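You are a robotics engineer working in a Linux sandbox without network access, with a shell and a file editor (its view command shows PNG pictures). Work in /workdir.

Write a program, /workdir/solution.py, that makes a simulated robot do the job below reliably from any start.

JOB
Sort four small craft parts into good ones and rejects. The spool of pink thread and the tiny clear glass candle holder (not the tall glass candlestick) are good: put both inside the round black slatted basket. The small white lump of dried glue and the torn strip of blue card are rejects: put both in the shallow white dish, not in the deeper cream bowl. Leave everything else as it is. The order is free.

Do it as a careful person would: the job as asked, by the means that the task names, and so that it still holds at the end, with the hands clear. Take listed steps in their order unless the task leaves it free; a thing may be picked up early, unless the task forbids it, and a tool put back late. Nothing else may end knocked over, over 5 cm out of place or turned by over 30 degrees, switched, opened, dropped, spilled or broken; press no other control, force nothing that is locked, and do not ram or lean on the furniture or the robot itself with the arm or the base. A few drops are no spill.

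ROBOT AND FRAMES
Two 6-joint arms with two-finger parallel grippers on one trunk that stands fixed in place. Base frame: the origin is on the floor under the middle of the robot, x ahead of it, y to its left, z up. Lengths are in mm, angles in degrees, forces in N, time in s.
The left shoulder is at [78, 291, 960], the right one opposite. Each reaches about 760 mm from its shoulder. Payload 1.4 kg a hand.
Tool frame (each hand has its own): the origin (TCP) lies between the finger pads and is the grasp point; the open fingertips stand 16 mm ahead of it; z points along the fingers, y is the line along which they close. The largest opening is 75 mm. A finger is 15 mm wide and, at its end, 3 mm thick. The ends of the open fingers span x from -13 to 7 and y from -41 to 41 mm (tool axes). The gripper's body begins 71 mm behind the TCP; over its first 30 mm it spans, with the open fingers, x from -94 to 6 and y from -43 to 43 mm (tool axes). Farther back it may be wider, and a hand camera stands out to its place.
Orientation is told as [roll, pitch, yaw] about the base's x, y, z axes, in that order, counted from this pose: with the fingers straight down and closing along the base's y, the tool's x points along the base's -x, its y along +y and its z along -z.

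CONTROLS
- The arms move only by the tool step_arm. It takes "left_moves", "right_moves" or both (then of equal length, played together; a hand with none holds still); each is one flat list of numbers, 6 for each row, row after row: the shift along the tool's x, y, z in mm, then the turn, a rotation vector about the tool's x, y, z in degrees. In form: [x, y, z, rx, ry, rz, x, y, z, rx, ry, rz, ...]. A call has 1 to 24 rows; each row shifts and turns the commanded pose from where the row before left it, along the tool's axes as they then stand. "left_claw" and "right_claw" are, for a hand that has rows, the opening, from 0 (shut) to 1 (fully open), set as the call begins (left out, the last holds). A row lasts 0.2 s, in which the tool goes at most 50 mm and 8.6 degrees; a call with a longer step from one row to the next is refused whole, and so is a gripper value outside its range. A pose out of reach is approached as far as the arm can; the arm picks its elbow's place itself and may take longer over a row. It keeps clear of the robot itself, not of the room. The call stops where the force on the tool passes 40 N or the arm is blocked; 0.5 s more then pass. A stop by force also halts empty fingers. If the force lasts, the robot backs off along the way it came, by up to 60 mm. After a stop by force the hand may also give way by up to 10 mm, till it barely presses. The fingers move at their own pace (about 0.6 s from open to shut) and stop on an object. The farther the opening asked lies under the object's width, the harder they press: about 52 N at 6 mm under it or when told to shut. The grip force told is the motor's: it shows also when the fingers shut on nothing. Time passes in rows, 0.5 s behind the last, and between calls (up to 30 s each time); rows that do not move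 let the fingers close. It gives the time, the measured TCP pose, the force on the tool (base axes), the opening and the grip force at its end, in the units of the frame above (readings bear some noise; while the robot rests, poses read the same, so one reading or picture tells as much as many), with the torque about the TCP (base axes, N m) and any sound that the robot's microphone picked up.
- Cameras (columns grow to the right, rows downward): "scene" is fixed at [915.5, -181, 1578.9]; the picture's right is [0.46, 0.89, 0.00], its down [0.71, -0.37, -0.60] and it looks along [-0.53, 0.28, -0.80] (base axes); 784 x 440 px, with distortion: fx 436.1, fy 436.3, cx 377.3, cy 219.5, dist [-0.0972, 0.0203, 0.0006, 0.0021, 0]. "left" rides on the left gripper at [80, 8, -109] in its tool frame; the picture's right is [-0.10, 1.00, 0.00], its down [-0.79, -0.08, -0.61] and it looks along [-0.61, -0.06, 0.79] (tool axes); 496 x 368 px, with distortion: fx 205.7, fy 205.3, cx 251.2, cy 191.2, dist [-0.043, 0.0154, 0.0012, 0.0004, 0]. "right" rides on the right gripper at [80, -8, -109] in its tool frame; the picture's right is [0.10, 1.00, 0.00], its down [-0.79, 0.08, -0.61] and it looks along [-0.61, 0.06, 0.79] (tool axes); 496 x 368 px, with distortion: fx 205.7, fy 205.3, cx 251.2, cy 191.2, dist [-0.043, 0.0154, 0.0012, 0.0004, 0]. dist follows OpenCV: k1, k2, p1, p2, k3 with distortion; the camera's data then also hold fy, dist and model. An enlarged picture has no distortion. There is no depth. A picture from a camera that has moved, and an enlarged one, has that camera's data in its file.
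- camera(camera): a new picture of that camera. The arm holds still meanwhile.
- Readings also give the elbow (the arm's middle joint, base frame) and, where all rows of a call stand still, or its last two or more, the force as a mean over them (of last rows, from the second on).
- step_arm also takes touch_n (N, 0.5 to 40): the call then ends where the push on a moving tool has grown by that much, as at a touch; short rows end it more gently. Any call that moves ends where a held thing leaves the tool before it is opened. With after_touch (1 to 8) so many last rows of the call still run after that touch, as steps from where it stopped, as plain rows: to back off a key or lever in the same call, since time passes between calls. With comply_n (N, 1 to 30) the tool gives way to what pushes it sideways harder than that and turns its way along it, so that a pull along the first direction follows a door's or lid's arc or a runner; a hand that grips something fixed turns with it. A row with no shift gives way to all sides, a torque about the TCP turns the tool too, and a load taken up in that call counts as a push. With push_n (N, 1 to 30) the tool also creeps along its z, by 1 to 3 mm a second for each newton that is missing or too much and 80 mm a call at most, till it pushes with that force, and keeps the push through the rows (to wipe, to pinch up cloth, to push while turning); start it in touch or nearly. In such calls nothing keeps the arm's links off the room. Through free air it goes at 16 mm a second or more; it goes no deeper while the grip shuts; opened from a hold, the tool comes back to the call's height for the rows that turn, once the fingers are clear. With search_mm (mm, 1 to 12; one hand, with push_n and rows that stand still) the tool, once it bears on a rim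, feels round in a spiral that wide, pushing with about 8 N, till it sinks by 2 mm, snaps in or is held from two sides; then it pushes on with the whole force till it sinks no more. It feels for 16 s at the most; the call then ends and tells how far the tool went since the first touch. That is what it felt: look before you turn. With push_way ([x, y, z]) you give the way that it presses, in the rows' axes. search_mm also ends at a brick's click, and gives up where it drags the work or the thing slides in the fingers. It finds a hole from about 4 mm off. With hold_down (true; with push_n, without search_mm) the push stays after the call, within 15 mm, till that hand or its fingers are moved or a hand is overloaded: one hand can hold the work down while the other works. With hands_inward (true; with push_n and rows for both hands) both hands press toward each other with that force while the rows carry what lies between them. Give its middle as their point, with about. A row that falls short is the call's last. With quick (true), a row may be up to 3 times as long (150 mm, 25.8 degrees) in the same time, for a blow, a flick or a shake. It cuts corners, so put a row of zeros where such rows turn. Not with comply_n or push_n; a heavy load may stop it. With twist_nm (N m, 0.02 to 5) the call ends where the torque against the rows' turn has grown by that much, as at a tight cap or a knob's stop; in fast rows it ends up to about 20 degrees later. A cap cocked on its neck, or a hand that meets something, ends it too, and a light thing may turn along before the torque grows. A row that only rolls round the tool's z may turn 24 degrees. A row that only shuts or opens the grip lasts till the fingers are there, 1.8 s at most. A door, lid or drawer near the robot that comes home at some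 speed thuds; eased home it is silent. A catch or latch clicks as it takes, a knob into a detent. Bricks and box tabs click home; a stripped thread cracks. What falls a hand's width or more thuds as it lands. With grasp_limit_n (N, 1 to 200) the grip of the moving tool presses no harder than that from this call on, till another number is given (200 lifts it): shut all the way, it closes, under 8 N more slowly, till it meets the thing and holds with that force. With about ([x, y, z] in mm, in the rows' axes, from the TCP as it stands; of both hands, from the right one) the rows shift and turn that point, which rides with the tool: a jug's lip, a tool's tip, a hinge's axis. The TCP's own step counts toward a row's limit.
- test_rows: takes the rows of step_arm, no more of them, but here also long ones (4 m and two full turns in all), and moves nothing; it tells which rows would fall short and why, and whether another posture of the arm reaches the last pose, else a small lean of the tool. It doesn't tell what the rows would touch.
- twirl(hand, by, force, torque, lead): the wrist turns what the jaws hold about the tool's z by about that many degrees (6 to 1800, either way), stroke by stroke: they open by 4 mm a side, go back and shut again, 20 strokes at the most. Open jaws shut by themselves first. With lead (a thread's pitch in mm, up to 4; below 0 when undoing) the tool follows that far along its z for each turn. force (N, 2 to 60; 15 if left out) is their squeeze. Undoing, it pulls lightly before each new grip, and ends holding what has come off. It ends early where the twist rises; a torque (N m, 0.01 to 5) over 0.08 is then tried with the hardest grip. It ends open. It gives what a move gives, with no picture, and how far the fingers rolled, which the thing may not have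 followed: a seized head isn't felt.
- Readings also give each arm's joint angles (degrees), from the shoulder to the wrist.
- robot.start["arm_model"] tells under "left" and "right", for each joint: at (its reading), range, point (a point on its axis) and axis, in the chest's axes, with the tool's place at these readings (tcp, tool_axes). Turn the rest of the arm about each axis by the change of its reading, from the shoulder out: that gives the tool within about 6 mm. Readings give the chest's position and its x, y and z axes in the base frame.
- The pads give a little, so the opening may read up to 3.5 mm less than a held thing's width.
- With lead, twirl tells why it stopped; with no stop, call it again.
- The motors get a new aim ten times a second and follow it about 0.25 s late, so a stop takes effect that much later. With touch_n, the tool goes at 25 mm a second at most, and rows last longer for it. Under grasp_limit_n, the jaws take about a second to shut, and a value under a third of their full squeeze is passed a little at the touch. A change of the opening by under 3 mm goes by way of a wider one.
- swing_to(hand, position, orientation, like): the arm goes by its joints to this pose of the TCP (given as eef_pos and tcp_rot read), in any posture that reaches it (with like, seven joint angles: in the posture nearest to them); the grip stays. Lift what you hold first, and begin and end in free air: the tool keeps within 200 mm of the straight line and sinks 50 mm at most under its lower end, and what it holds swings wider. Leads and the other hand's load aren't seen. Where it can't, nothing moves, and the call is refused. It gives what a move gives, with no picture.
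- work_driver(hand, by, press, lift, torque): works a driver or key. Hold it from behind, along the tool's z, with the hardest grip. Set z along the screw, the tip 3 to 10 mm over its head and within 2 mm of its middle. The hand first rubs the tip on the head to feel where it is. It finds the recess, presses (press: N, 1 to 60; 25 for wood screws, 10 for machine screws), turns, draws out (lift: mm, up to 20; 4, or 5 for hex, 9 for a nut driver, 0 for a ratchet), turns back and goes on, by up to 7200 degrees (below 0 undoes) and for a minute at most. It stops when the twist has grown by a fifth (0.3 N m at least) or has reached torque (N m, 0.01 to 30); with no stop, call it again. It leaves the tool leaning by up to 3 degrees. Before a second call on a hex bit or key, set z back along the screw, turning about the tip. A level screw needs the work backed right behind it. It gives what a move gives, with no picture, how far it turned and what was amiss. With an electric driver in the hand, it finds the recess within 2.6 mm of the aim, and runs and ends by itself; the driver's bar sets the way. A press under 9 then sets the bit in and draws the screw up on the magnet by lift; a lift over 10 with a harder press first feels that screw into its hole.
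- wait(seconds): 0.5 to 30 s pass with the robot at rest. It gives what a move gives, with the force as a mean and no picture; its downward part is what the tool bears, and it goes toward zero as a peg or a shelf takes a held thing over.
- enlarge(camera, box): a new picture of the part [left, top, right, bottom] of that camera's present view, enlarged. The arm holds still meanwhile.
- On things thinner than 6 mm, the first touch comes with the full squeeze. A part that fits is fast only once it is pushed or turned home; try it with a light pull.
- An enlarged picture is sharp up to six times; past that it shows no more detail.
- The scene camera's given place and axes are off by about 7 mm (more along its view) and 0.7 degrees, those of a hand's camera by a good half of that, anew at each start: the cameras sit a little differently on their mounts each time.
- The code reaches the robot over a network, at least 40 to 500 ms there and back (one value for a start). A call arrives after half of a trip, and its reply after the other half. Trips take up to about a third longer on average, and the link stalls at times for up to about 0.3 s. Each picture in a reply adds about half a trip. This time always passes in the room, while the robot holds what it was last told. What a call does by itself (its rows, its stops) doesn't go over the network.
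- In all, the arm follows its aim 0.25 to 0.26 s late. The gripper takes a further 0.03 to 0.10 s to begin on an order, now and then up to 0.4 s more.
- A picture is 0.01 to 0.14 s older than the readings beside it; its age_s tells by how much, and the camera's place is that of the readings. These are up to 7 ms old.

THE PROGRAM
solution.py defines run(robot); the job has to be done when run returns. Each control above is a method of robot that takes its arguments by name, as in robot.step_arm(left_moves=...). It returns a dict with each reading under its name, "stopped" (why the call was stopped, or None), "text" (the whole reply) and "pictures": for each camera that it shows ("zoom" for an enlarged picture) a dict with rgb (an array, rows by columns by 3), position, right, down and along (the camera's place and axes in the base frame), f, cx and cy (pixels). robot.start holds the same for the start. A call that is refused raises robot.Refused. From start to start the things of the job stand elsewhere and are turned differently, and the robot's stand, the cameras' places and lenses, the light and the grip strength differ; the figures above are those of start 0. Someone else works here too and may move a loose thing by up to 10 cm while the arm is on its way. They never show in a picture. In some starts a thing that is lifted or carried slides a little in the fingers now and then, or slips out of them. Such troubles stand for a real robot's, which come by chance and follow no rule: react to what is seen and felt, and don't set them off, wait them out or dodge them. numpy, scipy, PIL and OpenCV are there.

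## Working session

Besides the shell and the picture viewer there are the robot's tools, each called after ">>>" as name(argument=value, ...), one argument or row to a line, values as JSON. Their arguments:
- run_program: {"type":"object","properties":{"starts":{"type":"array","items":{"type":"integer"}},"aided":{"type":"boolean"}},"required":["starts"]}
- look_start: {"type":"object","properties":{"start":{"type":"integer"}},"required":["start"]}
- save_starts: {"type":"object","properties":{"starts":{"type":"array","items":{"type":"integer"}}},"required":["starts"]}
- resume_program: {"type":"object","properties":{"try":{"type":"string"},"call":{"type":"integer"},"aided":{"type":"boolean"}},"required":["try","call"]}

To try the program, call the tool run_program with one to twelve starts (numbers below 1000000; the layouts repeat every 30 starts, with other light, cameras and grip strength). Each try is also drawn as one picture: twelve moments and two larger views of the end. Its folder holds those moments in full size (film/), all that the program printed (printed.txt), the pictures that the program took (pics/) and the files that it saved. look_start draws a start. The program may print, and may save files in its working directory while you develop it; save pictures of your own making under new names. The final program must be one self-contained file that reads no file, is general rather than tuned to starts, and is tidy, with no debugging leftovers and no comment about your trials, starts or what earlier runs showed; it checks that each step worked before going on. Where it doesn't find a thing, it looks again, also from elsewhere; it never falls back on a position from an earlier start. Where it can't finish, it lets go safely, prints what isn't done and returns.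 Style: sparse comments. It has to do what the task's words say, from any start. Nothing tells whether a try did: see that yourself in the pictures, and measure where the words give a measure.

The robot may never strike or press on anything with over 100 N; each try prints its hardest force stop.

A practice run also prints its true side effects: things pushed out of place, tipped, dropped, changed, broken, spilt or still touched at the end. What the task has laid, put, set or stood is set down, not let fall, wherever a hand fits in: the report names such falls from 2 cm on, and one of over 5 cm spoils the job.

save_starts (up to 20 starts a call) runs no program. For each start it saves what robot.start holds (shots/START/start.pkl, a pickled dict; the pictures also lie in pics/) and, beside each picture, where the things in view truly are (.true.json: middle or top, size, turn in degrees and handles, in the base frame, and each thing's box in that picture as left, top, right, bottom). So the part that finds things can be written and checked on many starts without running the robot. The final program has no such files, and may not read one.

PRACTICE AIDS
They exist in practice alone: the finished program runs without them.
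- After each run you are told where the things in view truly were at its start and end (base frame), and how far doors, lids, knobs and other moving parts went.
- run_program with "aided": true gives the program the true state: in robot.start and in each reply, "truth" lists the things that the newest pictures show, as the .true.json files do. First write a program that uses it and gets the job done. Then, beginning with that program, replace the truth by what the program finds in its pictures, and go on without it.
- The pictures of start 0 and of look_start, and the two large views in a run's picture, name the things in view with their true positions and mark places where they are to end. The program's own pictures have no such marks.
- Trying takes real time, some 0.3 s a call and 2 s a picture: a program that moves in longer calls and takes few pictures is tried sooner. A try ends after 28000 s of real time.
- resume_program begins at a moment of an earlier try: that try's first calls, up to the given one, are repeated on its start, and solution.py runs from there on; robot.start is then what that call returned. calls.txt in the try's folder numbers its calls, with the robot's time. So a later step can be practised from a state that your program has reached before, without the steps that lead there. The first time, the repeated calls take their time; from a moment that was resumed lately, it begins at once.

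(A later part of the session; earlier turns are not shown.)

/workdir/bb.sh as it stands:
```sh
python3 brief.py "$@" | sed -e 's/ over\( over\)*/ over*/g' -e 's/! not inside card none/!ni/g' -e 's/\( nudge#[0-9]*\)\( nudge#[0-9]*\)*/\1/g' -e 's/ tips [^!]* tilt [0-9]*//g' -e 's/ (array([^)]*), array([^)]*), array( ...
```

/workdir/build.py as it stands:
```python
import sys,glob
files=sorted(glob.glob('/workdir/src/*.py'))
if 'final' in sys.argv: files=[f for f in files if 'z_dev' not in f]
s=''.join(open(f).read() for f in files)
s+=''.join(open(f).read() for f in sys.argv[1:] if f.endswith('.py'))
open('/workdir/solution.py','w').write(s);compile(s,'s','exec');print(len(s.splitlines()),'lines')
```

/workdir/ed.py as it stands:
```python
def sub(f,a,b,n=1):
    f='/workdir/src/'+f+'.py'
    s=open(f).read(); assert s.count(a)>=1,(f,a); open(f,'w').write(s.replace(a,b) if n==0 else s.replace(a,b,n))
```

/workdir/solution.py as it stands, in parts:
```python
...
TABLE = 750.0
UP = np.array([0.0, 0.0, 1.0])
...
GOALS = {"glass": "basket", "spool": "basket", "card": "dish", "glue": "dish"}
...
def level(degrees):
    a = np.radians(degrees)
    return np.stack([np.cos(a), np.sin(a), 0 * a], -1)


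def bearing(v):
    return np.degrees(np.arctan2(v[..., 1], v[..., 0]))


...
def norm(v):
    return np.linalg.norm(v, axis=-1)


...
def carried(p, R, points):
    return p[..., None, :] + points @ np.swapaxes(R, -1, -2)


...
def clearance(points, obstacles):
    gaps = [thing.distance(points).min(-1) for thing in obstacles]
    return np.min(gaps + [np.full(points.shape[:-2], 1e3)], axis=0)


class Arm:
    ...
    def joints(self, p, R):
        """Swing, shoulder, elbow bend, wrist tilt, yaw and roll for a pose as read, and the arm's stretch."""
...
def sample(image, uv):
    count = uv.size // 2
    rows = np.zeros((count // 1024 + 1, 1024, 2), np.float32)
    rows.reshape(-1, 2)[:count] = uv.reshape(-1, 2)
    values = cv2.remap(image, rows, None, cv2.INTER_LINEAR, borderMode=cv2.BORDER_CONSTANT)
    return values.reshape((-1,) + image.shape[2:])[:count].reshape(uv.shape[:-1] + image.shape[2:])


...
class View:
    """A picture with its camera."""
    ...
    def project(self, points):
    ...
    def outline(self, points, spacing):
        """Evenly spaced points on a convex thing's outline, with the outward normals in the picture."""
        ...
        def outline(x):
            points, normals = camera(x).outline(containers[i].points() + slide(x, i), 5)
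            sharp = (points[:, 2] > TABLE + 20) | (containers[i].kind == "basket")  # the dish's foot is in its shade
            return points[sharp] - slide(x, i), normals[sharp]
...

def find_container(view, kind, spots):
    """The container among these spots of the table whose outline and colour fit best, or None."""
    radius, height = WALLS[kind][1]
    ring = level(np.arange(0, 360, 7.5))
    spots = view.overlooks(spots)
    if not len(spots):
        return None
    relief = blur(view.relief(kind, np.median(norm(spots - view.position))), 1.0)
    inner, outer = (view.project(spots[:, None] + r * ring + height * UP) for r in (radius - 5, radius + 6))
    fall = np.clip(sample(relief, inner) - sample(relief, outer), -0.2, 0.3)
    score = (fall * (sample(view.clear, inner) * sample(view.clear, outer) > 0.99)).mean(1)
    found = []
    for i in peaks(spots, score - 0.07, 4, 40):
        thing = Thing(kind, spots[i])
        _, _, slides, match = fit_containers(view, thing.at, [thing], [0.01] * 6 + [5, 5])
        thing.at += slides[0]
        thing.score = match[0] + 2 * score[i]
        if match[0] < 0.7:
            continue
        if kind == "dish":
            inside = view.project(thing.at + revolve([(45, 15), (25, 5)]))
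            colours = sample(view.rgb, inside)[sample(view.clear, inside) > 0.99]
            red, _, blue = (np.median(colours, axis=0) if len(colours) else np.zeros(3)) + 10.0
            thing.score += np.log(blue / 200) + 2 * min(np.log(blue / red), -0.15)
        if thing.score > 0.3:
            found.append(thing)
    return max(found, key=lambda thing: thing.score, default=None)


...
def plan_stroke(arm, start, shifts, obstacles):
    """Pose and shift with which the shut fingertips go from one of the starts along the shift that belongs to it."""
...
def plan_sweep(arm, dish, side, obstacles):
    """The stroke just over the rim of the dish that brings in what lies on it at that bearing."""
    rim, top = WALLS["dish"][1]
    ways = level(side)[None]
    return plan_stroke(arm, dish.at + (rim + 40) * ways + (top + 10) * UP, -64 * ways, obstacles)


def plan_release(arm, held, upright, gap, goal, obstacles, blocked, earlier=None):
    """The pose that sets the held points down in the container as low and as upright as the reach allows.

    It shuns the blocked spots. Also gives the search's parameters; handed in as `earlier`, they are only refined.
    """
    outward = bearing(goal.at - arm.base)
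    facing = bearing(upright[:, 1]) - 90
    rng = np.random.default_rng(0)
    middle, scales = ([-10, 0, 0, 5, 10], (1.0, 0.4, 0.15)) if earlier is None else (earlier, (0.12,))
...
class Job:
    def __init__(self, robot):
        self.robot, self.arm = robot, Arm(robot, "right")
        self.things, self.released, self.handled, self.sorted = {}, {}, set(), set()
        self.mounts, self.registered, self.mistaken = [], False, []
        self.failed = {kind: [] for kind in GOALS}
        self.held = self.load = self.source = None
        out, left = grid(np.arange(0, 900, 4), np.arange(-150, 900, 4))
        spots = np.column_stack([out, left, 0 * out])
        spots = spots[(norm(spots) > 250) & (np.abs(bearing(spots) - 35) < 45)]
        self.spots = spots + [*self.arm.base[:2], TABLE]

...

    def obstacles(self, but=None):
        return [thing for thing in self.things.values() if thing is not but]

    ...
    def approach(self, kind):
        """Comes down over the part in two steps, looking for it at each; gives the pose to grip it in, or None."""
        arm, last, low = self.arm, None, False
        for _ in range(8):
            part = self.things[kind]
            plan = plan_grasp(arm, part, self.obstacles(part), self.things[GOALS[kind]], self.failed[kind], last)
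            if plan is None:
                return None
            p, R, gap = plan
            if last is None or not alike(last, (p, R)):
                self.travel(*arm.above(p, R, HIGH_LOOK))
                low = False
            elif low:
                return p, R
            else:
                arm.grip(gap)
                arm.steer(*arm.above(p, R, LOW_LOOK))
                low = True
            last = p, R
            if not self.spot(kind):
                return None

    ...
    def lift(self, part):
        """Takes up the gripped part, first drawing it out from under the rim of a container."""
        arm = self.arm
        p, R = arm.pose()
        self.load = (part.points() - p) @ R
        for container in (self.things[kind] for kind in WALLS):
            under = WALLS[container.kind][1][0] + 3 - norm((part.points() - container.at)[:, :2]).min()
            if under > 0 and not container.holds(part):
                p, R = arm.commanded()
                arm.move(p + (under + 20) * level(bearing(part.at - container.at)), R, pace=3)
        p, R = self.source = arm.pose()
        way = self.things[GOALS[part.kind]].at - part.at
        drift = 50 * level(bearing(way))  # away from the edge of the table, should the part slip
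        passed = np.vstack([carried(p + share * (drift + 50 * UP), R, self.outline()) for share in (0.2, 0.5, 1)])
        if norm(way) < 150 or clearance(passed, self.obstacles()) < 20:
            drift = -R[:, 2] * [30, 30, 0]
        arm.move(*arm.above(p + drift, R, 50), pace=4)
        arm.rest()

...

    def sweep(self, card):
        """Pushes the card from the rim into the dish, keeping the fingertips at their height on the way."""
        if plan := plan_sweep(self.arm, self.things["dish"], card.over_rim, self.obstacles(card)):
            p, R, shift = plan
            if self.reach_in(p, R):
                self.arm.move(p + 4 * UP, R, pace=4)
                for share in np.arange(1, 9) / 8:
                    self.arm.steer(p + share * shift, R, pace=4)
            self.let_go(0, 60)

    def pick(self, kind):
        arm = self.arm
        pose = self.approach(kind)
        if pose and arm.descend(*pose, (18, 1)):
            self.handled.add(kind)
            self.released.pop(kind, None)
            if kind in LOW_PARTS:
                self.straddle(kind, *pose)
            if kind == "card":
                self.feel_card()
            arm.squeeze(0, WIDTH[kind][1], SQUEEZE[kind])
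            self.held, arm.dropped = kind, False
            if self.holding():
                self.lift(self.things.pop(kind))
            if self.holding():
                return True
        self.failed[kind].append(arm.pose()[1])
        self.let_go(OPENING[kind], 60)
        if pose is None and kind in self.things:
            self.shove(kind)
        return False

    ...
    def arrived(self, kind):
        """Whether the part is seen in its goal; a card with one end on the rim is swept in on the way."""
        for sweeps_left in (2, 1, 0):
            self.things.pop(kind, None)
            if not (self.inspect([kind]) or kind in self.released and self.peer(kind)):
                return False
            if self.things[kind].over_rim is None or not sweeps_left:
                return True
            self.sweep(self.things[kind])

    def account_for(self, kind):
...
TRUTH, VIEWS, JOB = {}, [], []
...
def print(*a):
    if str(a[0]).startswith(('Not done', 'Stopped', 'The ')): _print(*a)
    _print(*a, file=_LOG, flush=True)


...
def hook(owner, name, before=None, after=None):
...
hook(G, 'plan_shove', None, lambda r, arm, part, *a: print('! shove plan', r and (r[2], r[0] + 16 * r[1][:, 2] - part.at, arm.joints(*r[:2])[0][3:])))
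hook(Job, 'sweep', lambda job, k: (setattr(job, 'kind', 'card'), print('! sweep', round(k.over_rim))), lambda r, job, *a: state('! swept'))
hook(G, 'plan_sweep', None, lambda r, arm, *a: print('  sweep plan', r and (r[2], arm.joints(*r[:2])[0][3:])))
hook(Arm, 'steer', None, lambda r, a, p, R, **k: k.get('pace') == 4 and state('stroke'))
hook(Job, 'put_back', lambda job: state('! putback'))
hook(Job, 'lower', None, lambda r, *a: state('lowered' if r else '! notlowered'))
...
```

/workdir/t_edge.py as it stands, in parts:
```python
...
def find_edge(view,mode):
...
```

```bash
cd /workdir && python3 - <<'E'
from ed import sub
sub('d_find','''def find_container(view, kind, spots):''','''def find_edge(view):
    """The near edge of the table: the direction in which the table lies from it, and its distance from the origin."""
    headings, depths = np.arange(35, 56), np.arange(100, 350, 2)
    along = np.arange(-500, 200, 10)[:, None] * level(headings + 90)[:, None, None]
    spots = depths[:, None, None] * level(headings)[:, None, None] + along + TABLE * UP
    colours = sample(np.log(view.rgb + np.float32(8)), view.project(spots))
    step = np.median(norm(colours[:, 3:] - colours[:, :-3]), axis=2)
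    i, j = np.unravel_index(step.argmax(), step.shape)
    return level(headings[i]), depths[j] + 3


def find_container(view, kind, spots):''')
sub('e_plan','''def plan_release(''','''def plan_fetch(arm, card, inward, obstacles):
    """The stroke that pushes the card broadside on, away from the edge of the table."""
    ways = level(card.yaw + 90)[None]
    ways *= np.sign(ways @ inward)
    return plan_stroke(arm, card.at - 26 * ways + 9 * UP, 52 * ways, obstacles)


def plan_release(''')
sub('f_job','''        self.held = self.load = self.source = None
''','''        self.held = self.load = self.source = None
        self.inward, self.edge = find_edge(View(robot.start["pictures"]["scene"]))
''')
sub('f_job','''    def obstacles(self, but=None):''','''    def margin(self, part):
        return part.at @ self.inward - self.edge

    def obstacles(self, but=None):''')
sub('f_job','''        way = self.things[GOALS[part.kind]].at - part.at
        drift = 50 * level(bearing(way))  # away from the edge of the table, should the part slip
        passed = np.vstack([carried(p + share * (drift + 50 * UP), R, self.outline()) for share in (0.2, 0.5, 1)])
        if norm(way) < 150 or clearance(passed, self.obstacles()) < 20:
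            drift = -R[:, 2] * [30, 30, 0]
''','''        drift = 45 * self.inward  # what slips near the edge is to land on the table
        passed = np.vstack([carried(p + share * (drift + 50 * UP), R, self.outline()) for share in (0.2, 0.5, 1)])
        if self.margin(part) > 55 or clearance(passed, self.obstacles()) < 12:
            drift = -R[:, 2] * [30, 30, 0]
''')
sub('f_job','''    def sweep(self, card):
        """Pushes the card from the rim into the dish, keeping the fingertips at their height on the way."""
        if plan := plan_sweep(self.arm, self.things["dish"], card.over_rim, self.obstacles(card)):
            p, R, shift = plan
''','''    def sweep(self, plan):
        """Carries out a stroke, if there is one, keeping the fingertips at their height on the way."""
        if plan:
            p, R, shift = plan
''')
sub('f_job','''        pose = self.approach(kind)
        if pose and arm.descend''','''        pose = self.approach(kind)
        if pose and kind == "card" and self.margin(card := self.things[kind]) < 30:
            self.sweep(plan_fetch(arm, card, self.inward, self.obstacles(card)))
            card.at += 25 * self.inward
            pose = self.approach(kind)
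        if pose and arm.descend''')
sub('f_job','''            if self.things[kind].over_rim is None or not sweeps_left:
                return True
            self.sweep(self.things[kind])
''','''            part = self.things[kind]
            if part.over_rim is None or not sweeps_left:
                return True
            self.sweep(plan_sweep(self.arm, self.things["dish"], part.over_rim, self.obstacles(part)))
''')
sub('z_dev',"print('! sweep', round(k.over_rim))","print('! sweep', k is not None)")
sub('z_dev',"hook(Job, 'put_back'","hook(G, 'plan_fetch', None, lambda r, arm, card, *a: print('! fetch margin %d' % JOB[0].margin(card), r and (r[2], arm.joints(*r[:2])[0][3:])))\nhook(Job, 'lift', lambda job, part: print('  margin %d' % job.margin(part)))\nhook(Job, 'put_back'")
E
cat r_card.py; awk 'length>120' src/[a-f]*.py; python3 build.py r_card.py && python3 -c "import ast;ast.parse(open('solution.py').read())"
```

```text
hook(Job, '__init__', None, lambda r, job, robot: job.sorted.update(['glass', 'spool', 'glue']))
Job.review = lambda job: None
1570 lines
```

>>> run_program(
  starts=[345,375,405,495,525,406,496,526,392,512,408,409],
  aided=true,
)

```text
start 345: the program ran to its end; ended at 96 s after 48 calls; force stops 0; side effects: none; picture: runs/069_start345/film.png
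truly, at the start (base frame, mm): thread spool middle [570.0, -126.0, 771.0], turned 106.0 degrees; round slatted basket middle [700.0, -202.0, 788.0], turned 117.0 degrees; small glass candle holder middle [417.0, 13.0, 764.0], turned -118.0 degrees; dried glue wad middle [329.0, 29.0, 756.0], turned 161.0 degrees; trinket dish middle [564.0, 12.0, 762.0], turned -138.0 degrees; torn card scrap middle [347.0, -91.0, 759.0], turned 142.0 degrees; ring light middle [549.0, 215.0, 955.0], turned -45.0 degrees; eraser middle [589.0, -267.0, 756.0], turned -45.0 degrees; ring light key middle [528.0, 203.0, 772.0], slid to -0.0 (shut 0.0, open 2.0)
truly, at the end (base frame, mm): thread spool middle [570.0, -126.0, 771.0], turned 106.0 degrees; round slatted basket middle [700.0, -202.0, 788.0], turned 117.0 degrees; small glass candle holder middle [417.0, 13.0, 764.0], turned -118.0 degrees; dried glue wad middle [329.0, 29.0, 756.0], turned 161.0 degrees; trinket dish middle [564.0, 12.0, 762.0], turned -138.0 degrees; torn card scrap middle [561.0, 21.0, 772.0], turned -144.0 degrees; glued vase middle [290.0, 542.0, 802.0], turned -45.0 degrees; glue dish middle [176.0, 648.0, 763.0], turned -26.0 degrees; silver glitter jar lid middle [168.0, 764.0, 866.0], turned -45.0 degrees; shallow plastic tub middle [309.0, 562.0, 777.0], turned -28.0 degrees; flat glue brush middle [22.0, 739.0, 756.0], turned -53.0 degrees; silver glitter jar middle [168.0, 764.0, 811.0], turned -45.0 degrees; plastic offcut middle [94.0, 780.0, 751.0], turned -38.0 degrees; glue bottle middle [95.0, 823.0, 807.0], turned 105.0 degrees; tall glass candlestick middle [261.0, 790.0, 852.0], turned -35.0 degrees
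truly, parts that move: ring light key slides from 0 (shut) to 2 (open) mm: -0 at the start, -0 to -0 on the way, -0 at the end

start 375: the program ran to its end; ended at 123 s after 76 calls; force stops 0; side effects: none; picture: runs/069_start375/film.png
truly, at the start (base frame, mm): thread spool middle [570.0, -126.0, 771.0], turned 106.0 degrees; round slatted basket middle [700.0, -202.0, 788.0], turned 117.0 degrees; small glass candle holder middle [417.0, 13.0, 764.0], turned -118.0 degrees; dried glue wad middle [329.0, 29.0, 756.0], turned 161.0 degrees; trinket dish middle [564.0, 12.0, 762.0], turned -138.0 degrees; torn card scrap middle [347.0, -91.0, 759.0], turned 142.0 degrees; ring light middle [549.0, 215.0, 955.0], turned -45.0 degrees; ring light key middle [528.0, 203.0, 772.0], slid to -0.0 (shut 0.0, open 2.0); eraser middle [589.0, -267.0, 756.0], turned -45.0 degrees
truly, at the end (base frame, mm): thread spool middle [570.0, -126.0, 771.0], turned 106.0 degrees; round slatted basket middle [700.0, -202.0, 788.0], turned 117.0 degrees; small glass candle holder middle [417.0, 13.0, 764.0], turned -118.0 degrees; dried glue wad middle [329.0, 29.0, 756.0], turned 161.0 degrees; trinket dish middle [564.0, 12.0, 762.0], turned -138.0 degrees; torn card scrap middle [559.0, 6.0, 771.0], turned 135.0 degrees; glued vase middle [290.0, 542.0, 802.0], turned -45.0 degrees; shallow plastic tub middle [309.0, 562.0, 777.0], turned -28.0 degrees
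truly, parts that move: ring light key slides from 0 (shut) to 2 (open) mm: -0 at the start, -0 to -0 on the way, -0 at the end

start 405: the program ran to its end; ended at 231 s after 151 calls; force stops 0; side effects: none; picture: runs/069_start405/film.png
truly, at the start (base frame, mm): thread spool middle [570.0, -126.0, 771.0], turned 106.0 degrees; round slatted basket middle [700.0, -202.0, 788.0], turned 117.0 degrees; small glass candle holder middle [417.0, 13.0, 764.0], turned -118.0 degrees; dried glue wad middle [329.0, 29.0, 756.0], turned 161.0 degrees; trinket dish middle [564.0, 12.0, 762.0], turned -138.0 degrees; torn card scrap middle [347.0, -91.0, 759.0], turned 142.0 degrees; ring light middle [549.0, 215.0, 955.0], turned -45.0 degrees; ring light key middle [528.0, 203.0, 772.0], slid to -0.0 (shut 0.0, open 2.0); eraser middle [589.0, -267.0, 756.0], turned -45.0 degrees
truly, at the end (base frame, mm): thread spool middle [570.0, -126.0, 771.0], turned 106.0 degrees; round slatted basket middle [700.0, -202.0, 788.0], turned 117.0 degrees; small glass candle holder middle [417.0, 13.0, 764.0], turned -118.0 degrees; dried glue wad middle [329.0, 29.0, 756.0], turned 161.0 degrees; trinket dish middle [564.0, 12.0, 762.0], turned -138.0 degrees; torn card scrap middle [571.0, 1.0, 768.0], turned 26.0 degrees; glued vase middle [290.0, 542.0, 802.0], turned -45.0 degrees; shallow plastic tub middle [309.0, 562.0, 777.0], turned -28.0 degrees
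truly, parts that move: ring light key slides from 0 (shut) to 2 (open) mm: -0 at the start, -0 to -0 on the way, -0 at the end

start 495: the program ran to its end; ended at 127 s after 72 calls; force stops 0; side effects: none; picture: runs/069_start495/film.png
truly, at the start (base frame, mm): thread spool middle [570.0, -126.0, 771.0], turned 106.0 degrees; round slatted basket middle [700.0, -202.0, 788.0], turned 117.0 degrees; small glass candle holder middle [417.0, 13.0, 764.0], turned -118.0 degrees; dried glue wad middle [329.0, 29.0, 756.0], turned 161.0 degrees; trinket dish middle [564.0, 12.0, 762.0], turned -138.0 degrees; torn card scrap middle [347.0, -91.0, 759.0], turned 142.0 degrees; ring light middle [549.0, 215.0, 955.0], turned -45.0 degrees; ring light key middle [528.0, 203.0, 772.0], slid to -0.0 (shut 0.0, open 2.0); eraser middle [589.0, -267.0, 756.0], turned -45.0 degrees
truly, at the end (base frame, mm): thread spool middle [570.0, -126.0, 771.0], turned 106.0 degrees; round slatted basket middle [700.0, -202.0, 788.0], turned 117.0 degrees; small glass candle holder middle [417.0, 13.0, 764.0], turned -118.0 degrees; dried glue wad middle [329.0, 29.0, 756.0], turned 161.0 degrees; trinket dish middle [564.0, 12.0, 762.0], turned -138.0 degrees; torn card scrap middle [560.0, 9.0, 769.0], turned 137.0 degrees; glued vase middle [290.0, 542.0, 802.0], turned -45.0 degrees; glue dish middle [176.0, 648.0, 763.0], turned -26.0 degrees; shallow plastic tub middle [309.0, 562.0, 777.0], turned -28.0 degrees
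truly, parts that move: ring light key slides from 0 (shut) to 2 (open) mm: -0 at the start, -0 to -0 on the way, -0 at the end

start 525: the program ran to its end; ended at 136 s after 72 calls; force stops 0; side effects: none; picture: runs/069_start525/film.png
truly, at the start (base frame, mm): thread spool middle [570.0, -126.0, 771.0], turned 106.0 degrees; round slatted basket middle [700.0, -202.0, 788.0], turned 117.0 degrees; small glass candle holder middle [417.0, 13.0, 764.0], turned -118.0 degrees; dried glue wad middle [329.0, 29.0, 756.0], turned 161.0 degrees; trinket dish middle [564.0, 12.0, 762.0], turned -138.0 degrees; torn card scrap middle [347.0, -91.0, 759.0], turned 142.0 degrees; ring light middle [549.0, 215.0, 955.0], turned -45.0 degrees; ring light key middle [528.0, 203.0, 772.0], slid to -0.0 (shut 0.0, open 2.0); eraser middle [589.0, -267.0, 756.0], turned -45.0 degrees
truly, at the end (base frame, mm): thread spool middle [570.0, -126.0, 771.0], turned 106.0 degrees; round slatted basket middle [700.0, -202.0, 788.0], turned 117.0 degrees; small glass candle holder middle [417.0, 13.0, 764.0], turned -118.0 degrees; dried glue wad middle [329.0, 29.0, 756.0], turned 161.0 degrees; trinket dish middle [564.0, 12.0, 762.0], turned -138.0 degrees; torn card scrap middle [561.0, 23.0, 772.0], turned -148.0 degrees; glued vase middle [290.0, 542.0, 802.0], turned -45.0 degrees; glue dish middle [176.0, 648.0, 763.0], turned -26.0 degrees; silver glitter jar lid middle [168.0, 764.0, 866.0], turned -45.0 degrees; shallow plastic tub middle [309.0, 562.0, 777.0], turned -28.0 degrees; flat glue brush middle [22.0, 739.0, 756.0], turned -53.0 degrees; silver glitter jar middle [168.0, 764.0, 811.0], turned -45.0 degrees; glue bottle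 lid middle [95.0, 823.0, 861.0], turned 105.0 degrees; glue bottle middle [95.0, 823.0, 807.0], turned 105.0 degrees; tall glass candlestick middle [260.0, 790.0, 852.0], turned -35.0 degrees
truly, parts that move: ring light key slides from 0 (shut) to 2 (open) mm: -0 at the start, -0 to -0 on the way, -0 at the end; tripod clamp jaw slides from -2 (shut) to 20 (open) mm: -0.3 at the start, -0.3 to -0.3 on the way, -0.3 at the end

start 406: the program ran to its end; ended at 123 s after 72 calls; force stops 0; side effects: none; picture: runs/069_start406/film.png
truly, at the start (base frame, mm): thread spool middle [576.0, -105.0, 771.0], turned 118.0 degrees; round slatted basket middle [747.0, -146.0, 788.0], turned -171.0 degrees; small glass candle holder middle [606.0, 12.0, 764.0], turned 122.0 degrees; dried glue wad middle [330.0, 28.0, 756.0], turned -152.0 degrees; trinket dish middle [430.0, 115.0, 762.0], turned -134.0 degrees; torn card scrap middle [457.0, -128.0, 759.0], turned -40.0 degrees; ring light middle [549.0, 286.0, 955.0], turned -45.0 degrees; eraser middle [589.0, -196.0, 756.0], turned -45.0 degrees; ring light key middle [528.0, 274.0, 772.0], slid to -0.0 (shut 0.0, open 2.0)
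truly, at the end (base frame, mm): thread spool middle [576.0, -105.0, 771.0], turned 118.0 degrees; round slatted basket middle [747.0, -146.0, 788.0], turned -171.0 degrees; small glass candle holder middle [606.0, 12.0, 764.0], turned 122.0 degrees; dried glue wad middle [330.0, 28.0, 756.0], turned -152.0 degrees; trinket dish middle [430.0, 115.0, 762.0], turned -134.0 degrees; torn card scrap middle [431.0, 114.0, 769.0], turned 48.0 degrees; shallow plastic tub middle [309.0, 633.0, 777.0], turned -28.0 degrees
truly, parts that move: ring light key slides from 0 (shut) to 2 (open) mm: -0 at the start, -0 to -0 on the way, -0 at the end

start 496: the program ran to its end; ended at 301 s after 188 calls; force stops 0; side effects: none; picture: runs/069_start496/film.png
truly, at the start (base frame, mm): thread spool middle [576.0, -105.0, 771.0], turned 118.0 degrees; round slatted basket middle [747.0, -146.0, 788.0], turned -171.0 degrees; small glass candle holder middle [606.0, 12.0, 764.0], turned 122.0 degrees; dried glue wad middle [330.0, 28.0, 756.0], turned -152.0 degrees; trinket dish middle [430.0, 115.0, 762.0], turned -134.0 degrees; torn card scrap middle [457.0, -128.0, 759.0], turned -40.0 degrees; ring light middle [549.0, 286.0, 955.0], turned -45.0 degrees; eraser middle [589.0, -196.0, 756.0], turned -45.0 degrees; ring light key middle [528.0, 274.0, 772.0], slid to -0.0 (shut 0.0, open 2.0)
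truly, at the end (base frame, mm): thread spool middle [576.0, -105.0, 771.0], turned 118.0 degrees; round slatted basket middle [747.0, -146.0, 788.0], turned -171.0 degrees; small glass candle holder middle [606.0, 12.0, 764.0], turned 122.0 degrees; dried glue wad middle [330.0, 28.0, 756.0], turned -152.0 degrees; trinket dish middle [430.0, 115.0, 762.0], turned -134.0 degrees; torn card scrap middle [432.0, 112.0, 769.0], turned 43.0 degrees; glued vase middle [290.0, 613.0, 802.0], turned -45.0 degrees; glue dish middle [176.0, 719.0, 763.0], turned -26.0 degrees; shallow plastic tub middle [309.0, 633.0, 777.0], turned -28.0 degrees; silver glitter jar lid middle [168.0, 834.0, 866.0], turned -45.0 degrees; flat glue brush middle [22.0, 810.0, 756.0], turned -53.0 degrees; silver glitter jar middle [168.0, 834.0, 811.0], turned -45.0 degrees; glue bottle lid middle [95.0, 894.0, 861.0], turned 105.0 degrees
truly, parts that move: ring light key slides from 0 (shut) to 2 (open) mm: -0 at the start, -0 to -0 on the way, -0 at the end

start 526: the program ran to its end; ended at 131 s after 70 calls; force stops 0; side effects: none; picture: runs/069_start526/film.png
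truly, at the start (base frame, mm): thread spool middle [576.0, -105.0, 771.0], turned 118.0 degrees; round slatted basket middle [747.0, -146.0, 788.0], turned -171.0 degrees; small glass candle holder middle [606.0, 12.0, 764.0], turned 122.0 degrees; dried glue wad middle [330.0, 28.0, 756.0], turned -152.0 degrees; trinket dish middle [430.0, 115.0, 762.0], turned -134.0 degrees; torn card scrap middle [457.0, -128.0, 759.0], turned -40.0 degrees; ring light middle [549.0, 286.0, 955.0], turned -45.0 degrees; eraser middle [589.0, -196.0, 756.0], turned -45.0 degrees; ring light key middle [528.0, 274.0, 772.0], slid to -0.0 (shut 0.0, open 2.0)
truly, at the end (base frame, mm): thread spool middle [576.0, -105.0, 771.0], turned 118.0 degrees; round slatted basket middle [747.0, -146.0, 788.0], turned -171.0 degrees; small glass candle holder middle [606.0, 12.0, 764.0], turned 122.0 degrees; dried glue wad middle [330.0, 28.0, 756.0], turned -152.0 degrees; trinket dish middle [430.0, 115.0, 762.0], turned -134.0 degrees; torn card scrap middle [432.0, 112.0, 769.0], turned 50.0 degrees; glued vase middle [290.0, 613.0, 802.0], turned -45.0 degrees; glue dish middle [176.0, 719.0, 763.0], turned -26.0 degrees; shallow plastic tub middle [309.0, 633.0, 777.0], turned -28.0 degrees; silver glitter jar lid middle [168.0, 834.0, 866.0], turned -45.0 degrees; flat glue brush middle [22.0, 810.0, 756.0], turned -53.0 degrees; silver glitter jar middle [168.0, 834.0, 811.0], turned -45.0 degrees; glue bottle lid middle [95.0, 894.0, 861.0], turned 105.0 degrees
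truly, parts that move: ring light key slides from 0 (shut) to 2 (open) mm: -0 at the start, -0 to -0 on the way, -0 at the end

start 392: the program ran to its end; ended at 120 s after 70 calls; force stops 0; side effects: none; picture: runs/069_start392/film.png
truly, at the start (base frame, mm): thread spool middle [620.0, 25.0, 771.0], turned -1.0 degrees; round slatted basket middle [737.0, -133.0, 788.0], turned -36.0 degrees; small glass candle holder middle [562.0, -70.0, 764.0], turned 128.0 degrees; dried glue wad middle [374.0, 104.0, 756.0], turned 69.0 degrees; trinket dish middle [512.0, 52.0, 762.0], turned -44.0 degrees; torn card scrap middle [440.0, -98.0, 759.0], turned -23.0 degrees; ring light middle [585.0, 251.0, 955.0], turned -45.0 degrees; ring light key middle [564.0, 238.0, 772.0], slid to -0.0 (shut 0.0, open 2.0)
truly, at the end (base frame, mm): thread spool middle [620.0, 25.0, 771.0], turned -1.0 degrees; round slatted basket middle [737.0, -133.0, 788.0], turned -36.0 degrees; small glass candle holder middle [562.0, -70.0, 764.0], turned 128.0 degrees; dried glue wad middle [374.0, 104.0, 756.0], turned 69.0 degrees; trinket dish middle [512.0, 52.0, 762.0], turned -44.0 degrees; torn card scrap middle [519.0, 57.0, 770.0], turned 125.0 degrees; glue dish middle [211.0, 684.0, 763.0], turned -26.0 degrees; glued vase middle [325.0, 578.0, 802.0], turned -45.0 degrees; shallow plastic tub middle [344.0, 598.0, 777.0], turned -28.0 degrees
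truly, parts that move: ring light key slides from 0 (shut) to 2 (open) mm: -0 at the start, -0 to -0 on the way, -0 at the end

start 512: the program ran to its end; ended at 115 s after 70 calls; force stops 0; side effects: none; picture: runs/069_start512/film.png
truly, at the start (base frame, mm): thread spool middle [620.0, 25.0, 771.0], turned -1.0 degrees; round slatted basket middle [737.0, -133.0, 788.0], turned -36.0 degrees; small glass candle holder middle [562.0, -70.0, 764.0], turned 128.0 degrees; dried glue wad middle [374.0, 104.0, 756.0], turned 69.0 degrees; trinket dish middle [512.0, 52.0, 762.0], turned -44.0 degrees; torn card scrap middle [440.0, -98.0, 759.0], turned -23.0 degrees; ring light middle [585.0, 251.0, 955.0], turned -45.0 degrees; ring light key middle [564.0, 238.0, 772.0], slid to -0.0 (shut 0.0, open 2.0)
truly, at the end (base frame, mm): thread spool middle [620.0, 25.0, 771.0], turned -1.0 degrees; round slatted basket middle [737.0, -133.0, 788.0], turned -36.0 degrees; small glass candle holder middle [562.0, -70.0, 764.0], turned 128.0 degrees; dried glue wad middle [374.0, 104.0, 756.0], turned 69.0 degrees; trinket dish middle [512.0, 52.0, 762.0], turned -44.0 degrees; torn card scrap middle [517.0, 56.0, 769.0], turned 127.0 degrees; glue dish middle [211.0, 684.0, 763.0], turned -26.0 degrees; glued vase middle [325.0, 578.0, 802.0], turned -45.0 degrees; silver glitter jar lid middle [204.0, 799.0, 866.0], turned -45.0 degrees; flat glue brush middle [57.0, 774.0, 756.0], turned -53.0 degrees; shallow plastic tub middle [344.0, 598.0, 777.0], turned -28.0 degrees; silver glitter jar middle [204.0, 799.0, 811.0], turned -45.0 degrees; glue bottle lid middle [131.0, 858.0, 861.0], turned 105.0 degrees; plastic offcut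 middle [129.0, 815.0, 751.0], turned -38.0 degrees; glue bottle middle [131.0, 858.0, 807.0], turned 105.0 degrees; tall glass candlestick middle [296.0, 825.0, 852.0], turned -35.0 degrees
truly, parts that move: ring light key slides from 0 (shut) to 2 (open) mm: -0 at the start, -0 to -0 on the way, -0 at the end

start 408: the program ran to its end; ended at 140 s after 81 calls; force stops 0; side effects: none; picture: runs/069_start408/film.png
truly, at the start (base frame, mm): thread spool middle [505.0, -212.0, 771.0], turned 147.0 degrees; round slatted basket middle [617.0, -130.0, 788.0], turned -39.0 degrees; small glass candle holder middle [497.0, -76.0, 764.0], turned -45.0 degrees; dried glue wad middle [339.0, 79.0, 756.0], turned 131.0 degrees; trinket dish middle [470.0, 47.0, 762.0], turned 101.0 degrees; torn card scrap middle [395.0, -121.0, 759.0], turned -77.0 degrees; ring light middle [549.0, 215.0, 955.0], turned -45.0 degrees; ring light key middle [528.0, 203.0, 772.0], slid to -0.0 (shut 0.0, open 2.0)
truly, at the end (base frame, mm): thread spool middle [505.0, -212.0, 771.0], turned 147.0 degrees; round slatted basket middle [617.0, -130.0, 788.0], turned -39.0 degrees; small glass candle holder middle [497.0, -76.0, 764.0], turned -45.0 degrees; dried glue wad middle [339.0, 79.0, 756.0], turned 131.0 degrees; trinket dish middle [470.0, 47.0, 762.0], turned 101.0 degrees; torn card scrap middle [477.0, 40.0, 772.0], turned -152.0 degrees; glue dish middle [176.0, 648.0, 763.0], turned -26.0 degrees; glued vase middle [290.0, 542.0, 802.0], turned -45.0 degrees; silver glitter jar lid middle [168.0, 764.0, 866.0], turned -45.0 degrees; flat glue brush middle [22.0, 739.0, 756.0], turned -53.0 degrees; shallow plastic tub middle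 [309.0, 562.0, 777.0], turned -28.0 degrees; silver glitter jar middle [168.0, 764.0, 811.0], turned -45.0 degrees; glue bottle lid middle [95.0, 823.0, 861.0], turned 105.0 degrees; plastic offcut middle [93.0, 780.0, 751.0], turned -38.0 degrees; glue bottle middle [95.0, 823.0, 807.0], turned 105.0 degrees; tall glass candlestick middle [260.0, 790.0, 852.0], turned -35.0 degrees
truly, parts that move: ring light key slides from 0 (shut) to 2 (open) mm: -0 at the start, -0 to -0 on the way, -0 at the end

start 409: the program ran to its end; ended at 33 s after 18 calls; force stops 0; side effects: none; picture: runs/069_start409/film.png
truly, at the start (base frame, mm): thread spool middle [479.0, 33.0, 771.0], turned -93.0 degrees; round slatted basket middle [730.0, 2.0, 788.0], turned -45.0 degrees; small glass candle holder middle [540.0, -18.0, 764.0], turned -52.0 degrees; dried glue wad middle [371.0, 93.0, 756.0], turned -23.0 degrees; trinket dish middle [474.0, 185.0, 762.0], turned -138.0 degrees; torn card scrap middle [490.0, -66.0, 759.0], turned -178.0 degrees; ring light middle [585.0, 321.0, 955.0], turned -45.0 degrees; ring light key middle [563.0, 309.0, 772.0], slid to -0.0 (shut 0.0, open 2.0); eraser middle [624.0, -161.0, 756.0], turned -45.0 degrees
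truly, at the end (base frame, mm): thread spool middle [479.0, 33.0, 771.0], turned -93.0 degrees; round slatted basket middle [730.0, 2.0, 788.0], turned -45.0 degrees; small glass candle holder middle [540.0, -18.0, 764.0], turned -52.0 degrees; dried glue wad middle [371.0, 93.0, 756.0], turned -23.0 degrees; trinket dish middle [474.0, 185.0, 762.0], turned -138.0 degrees; torn card scrap middle [490.0, -66.0, 759.0], turned -178.0 degrees; eraser middle [624.0, -161.0, 756.0], turned -45.0 degrees; glued vase middle [325.0, 648.0, 802.0], turned -45.0 degrees; wide glue brush middle [695.0, 175.0, 756.0], turned -41.0 degrees; shallow plastic tub middle [344.0, 668.0, 777.0], turned -28.0 degrees; ring light middle [585.0, 321.0, 955.0], turned -45.0 degrees
truly, parts that move: ring light key slides from 0 (shut) to 2 (open) mm: -0 at the start, -0 to -0 on the way, -0 at the end
Traceback (most recent call last):
  File "solution.py", line 1562, in run
    _run(Spy(robot))
    ~~~~^^^^^^^^^^^^
  File "solution.py", line 1413, in run
    job.work()
    ~~~~~~~~^^
  File "solution.py", line 1397, in work
    if not all(self.search(kind) for kind in WALLS):
           ~~~^^^^^^^^^^^^^^^^^^^^^^^^^^^^^^^^^^^^^
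  File "solution.py", line 1397, in <genexpr>
    if not all(self.search(kind) for kind in WALLS):
               ~~~~~~~~~~~^^^^^^
  File "solution.py", line 1106, in search
    self.look_over([*self.arm.base[:2], TABLE] + radius * level(heading))
    ~~~~~~~~~~~~~~^^^^^^^^^^^^^^^^^^^^^^^^^^^^^^^^^^^^^^^^^^^^^^^^^^^^^^^
  File "solution.py", line 1497, in g
    r = f(*a, **k)
  File "solution.py", line 1095, in look_over
    view, _ = self.look()
              ~~~~~~~~~^^
  File "solution.py", line 1497, in g
    r = f(*a, **k)
  File "solution.py", line 1042, in look
    self.follow(view, [kind for kind in WALLS if kind not in matched])
    ~~~~~~~~~~~^^^^^^^^^^^^^^^^^^^^^^^^^^^^^^^^^^^^^^^^^^^^^^^^^^^^^^^
  File "solution.py", line 1497, in g
    r = f(*a, **k)
  File "solution.py", line 1056, in follow
    self.things[part].at += found.at - old.at
                                       ^^^^^^
AttributeError: 'NoneType' object has no attribute 'at'
```

```bash
cd /workdir && bash bb.sh 069 2>&1 | cut -c1-420; grep -h 'fetch' runs/069_*/dev.txt; grep -v Trace runs/069_start409/dev.txt | head -20 | cut -c1-200; ls runs/069_start409/pics | grep png | tr '\n' ' '
```

```text
069_start345 
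   CARD mv:card(80,-27,0)#9 s0.77(5,2) s0.86(0,0) s0.77(0,1) L0.8 !eased#25 gap23.1 L0.9 g17.0 f12 f11 mv:card(2,-2,-7)#40
069_start375 
   CARD s0.89(0,2) s0.83(-1,2) ! fetch margin 15 (array([33.4, 39.8, -0. ]), array([  0. ,   0. , -67.8])) ! sweep True mv:card(5,6,0)#30 mv:card(6,6,0)#31 mv:card(3,5,0)#32 mv:card(4,5,0)#33 ! swept #36 s0.89(0,1) s0.85(-2,2) L3.9 !eased#50 gap23.2 L3.4 g16.5 f9 f9
069_start392 
   CARD s0.87(-1,1) s0.84(-2,2) ! fetch margin 17 (array([21.2, 47.5, -0. ]), array([  0. ,   0. , -47.4])) ! sweep True mv:card(2,8,0)#29 mv:card(3,6,0)#30 mv:card(1,6,0)#31 mv:card(3,6,0)#32 ! swept #35 s0.85(-1,1) s0.86(-2,1) L1.7 g17.7 f6 f6 mv:card(-4,-2,-3)#62
069_start405 
   CARD s0.88(0,4) s0.82(-3,4) ! fetch margin 14 (array([33.4, 39.8, -0. ]), array([  0. ,   0. , -68.5])) ! sweep True mv:card(3,3,0)#29 mv:card(6,6,0)#30 mv:card(3,5,0)#31 mv:card(4,5,0)#32 mv:card(5,6,0)#33 ! swept #36 s0.88(0,3) s0.80(-1,3) L4.3 mv:card(-3,-3,1)#50 g16.6 f9 STOP#54left !putback#55 gap0.0 !ni survey 
   CARD s0.76(1,2) s0.78(3,0) L2.1 mv:card(0,-1,-4)#82 STOP#85left mv:card(8,2,-1)#87 !failed#89 gap74.9 !ni survey 
   CARD s0.92(1,1) s0.91(1,1) L1.9 ! flap  #128 mv:card(7,1,3)#129 ! flap  #130 g0.0 f9 f8 mv:card(0,0,-6)#143
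069_start406 
   CARD s0.89(2,-1) s0.83(1,2) ! fetch margin 12 (array([33.4, 39.8, -0. ]), array([  0. ,   0. , 111.4])) ! sweep True mv:card(3,4,0)#28 mv:card(4,4,0)#29 mv:card(4,5,0)#30 mv:card(5,5,0)#31 mv:card(4,5,0)#32 mv:card(5,6,0)#33 ! swept #36 s0.88(2,1) s0.80(0,2) L1.1 mv:card(4,4,0)#48 g15.8 f10 f10 mv:card(-3,0,-7)#64
069_start408 
   CARD s0.91(-2,0) s0.89(-2,0) ! fetch margin 17 (array([50.9, 10.8, -0. ]), array([ 0. ,  0. , 64.7])) ! sweep True mv:card(5,0,0)#30 mv:card(7,2,0)#31 mv:card(7,1,0)#32 mv:card(7,2,0)#33 mv:card(5,1,0)#34 ! swept #37 s0.84(-1,2) s0.88(0,1) L-0.1 mv:card(8,2,0)#49 !eased#55 gap23.9 L-0.1 mv:card(4,1,1)#60 g16.7 f8 f8 mv:card(-2,4,-4)#73
069_start409 Traceback (most recent call last):
069_start495 
   CARD s0.89(-3,3) s0.79(-4,4) ! fetch margin 9 (array([33.4, 39.8, -0. ]), array([  0. ,   0. , -66.9])) ! sweep True mv:card(3,4,0)#27 mv:card(4,5,0)#28 mv:card(5,7,0)#29 mv:card(4,5,0)#30 mv:card(4,4,0)#31 ! swept #34 s0.87(-2,3) s0.86(-3,3) L2.7 !eased#47 gap23.5 L2.6 g16.5 f9 f10 mv:card(4,7,-9)#64
069_start496 
   CARD s0.89(1,0) s0.81(0,3) ! fetch margin 13 (array([33.4, 39.8, -0. ]), array([  0. ,   0. , -56.1])) ! sweep True mv:card(3,5,0)#28 mv:card(4,5,0)#29 mv:card(5,6,0)#30 mv:card(4,6,0)#31 mv:card(4,5,0)#32 ! swept #35 s0.92(6,4) s0.91(3,4) L4.2 mv:card(7,7,0)#47 L2.8 STOP#53left g10.4 f9 STOP#55left !putback#56 gap0.0 !ni survey 
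   CARD s0.92(6,3) s0.91(3,3) L4.2 mv:card(3,4,0)#82 mv:card(3,4,0)#83 L2.9 STOP#88left !failed#92 gap74.9 !ni survey 
   CARD s0.91(7,4) mv:card(34,-68,0)#108 ! lost none (close 0.12) !failed#113 gap74.9 !ni survey 
   CARD s0.87(-3,2) s0.79(-4,4) L-0.7 STOP#139left !failed#143 gap74.6 !ni survey 
   CARD s0.83(-3,2) s0.78(-4,1) L-1.2 mv:card(2,4,0)#167 g16.9 f8 f8 mv:card(-4,2,-5)#180
069_start512 
   CARD s0.89(-1,0) s0.85(-1,1) ! fetch margin 25 (array([21.2, 47.5, -0. ]), array([  0.,   0., -48.])) ! sweep True mv:card(2,4,0)#29 mv:card(2,6,0)#30 mv:card(2,6,0)#31 mv:card(3,8,0)#32 mv:card(2,6,0)#33 ! swept #36 s0.87(0,0) s0.89(-1,0) L1.3 g16.7 f6 f6
069_start525 
   CARD s0.85(-2,8) s0.80(-4,8) ! fetch margin 13 (array([33.4, 39.8, -0. ]), array([ 0. ,  0. , 96.5])) ! sweep True mv:card(2,4,0)#29 mv:card(4,4,0)#30 mv:card(4,5,0)#31 mv:card(7,7,0)#32 ! swept #36 s0.83(-1,5) s0.82(-2,5) L1.6 g16.8 f12 f12 mv:card(1,-1,-4)#64
069_start526 
   CARD s0.88(2,-2) s0.81(0,0) ! fetch margin 11 (array([33.4, 39.8, -0. ]), array([  0. ,   0. , 113.2])) ! sweep True mv:card(3,3,0)#26 mv:card(5,6,0)#28 mv:card(5,5,0)#29 mv:card(4,6,0)#30 mv:card(5,6,0)#31 ! swept #34 s0.89(2,0) s0.81(-1,3) L2.1 g16.6 f11 f10
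! fetch margin 15 (array([33.4, 39.8, -0. ]), array([  0. ,   0. , -67.8]))
! fetch margin 17 (array([21.2, 47.5, -0. ]), array([  0. ,   0. , -47.4]))
! fetch margin 14 (array([33.4, 39.8, -0. ]), array([  0. ,   0. , -68.5]))
! fetch margin 12 (array([33.4, 39.8, -0. ]), array([  0. ,   0. , 111.4]))
! fetch margin 17 (array([50.9, 10.8, -0. ]), array([ 0. ,  0. , 64.7]))
! fetch margin 9 (array([33.4, 39.8, -0. ]), array([  0. ,   0. , -66.9]))
! fetch margin 13 (array([33.4, 39.8, -0. ]), array([  0. ,   0. , -56.1]))
! fetch margin 25 (array([21.2, 47.5, -0. ]), array([  0.,   0., -48.]))
! fetch margin 13 (array([33.4, 39.8, -0. ]), array([ 0. ,  0. , 96.5]))
! fetch margin 11 (array([33.4, 39.8, -0. ]), array([  0. ,   0. , 113.2]))
SURVEY ['glass', 'spool', 'card', 'glue']
  sight glass 0.79 at [555. -18.] yaw 0 err [ 0.1 -4.1]
  sight spool 0.69 at [496.  34.] yaw 0 err [ 2.3 -3. ]
  sight card 0.85 at [507. -63.] yaw 4 err [ 2.4 -1.1] eyaw 2
  sight card 0.84 at [506. -63.] yaw 2 err [ 1.4 -1.1] eyaw 0
  sight card 0.85 at [506. -63.] yaw 4 err [ 1.6 -1. ] eyaw 2
  sight card 0.84 at [507. -63.] yaw 2 err [ 2.1 -1. ] eyaw 0
  sight card 0.85 at [506. -63.] yaw 4 err [ 1.6 -1. ] eyaw 2
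  sight card 0.84 at [506. -63.] yaw 2 err [ 1.1 -1.3] eyaw 0
  sight glue 0.84 at [388.  91.] yaw 87 err [ 2.1 -6.2] eyaw 0
  sight card 0.85 at [507. -63.] yaw 4 err [ 2.4 -1.1] eyaw 2
  sight card 0.84 at [506. -63.] yaw 2 err [ 1.4 -1.1] eyaw 0
SURVEY []
OVER [518.7  21.1 750. ]
  File "solution.py", line 1562, in run
    _run(Spy(robot))
    ~~~~^^^^^^^^^^^^
  File "solution.py", line 1413, in run
    job.work()
    ~~~~~~~~^^
000_left.png 000_right.png 000_scene.png 001_scene.png 002_zoom.png 003_zoom.png 004_zoom.png 006_zoom.png 007_zoom.png 009_zoom.png 013_scene.png 014_zoom.png 015_zoom.png 016_zoom.png 017_zoom.png 018_zoom.png 019_zoom.png 021_right.png 
```

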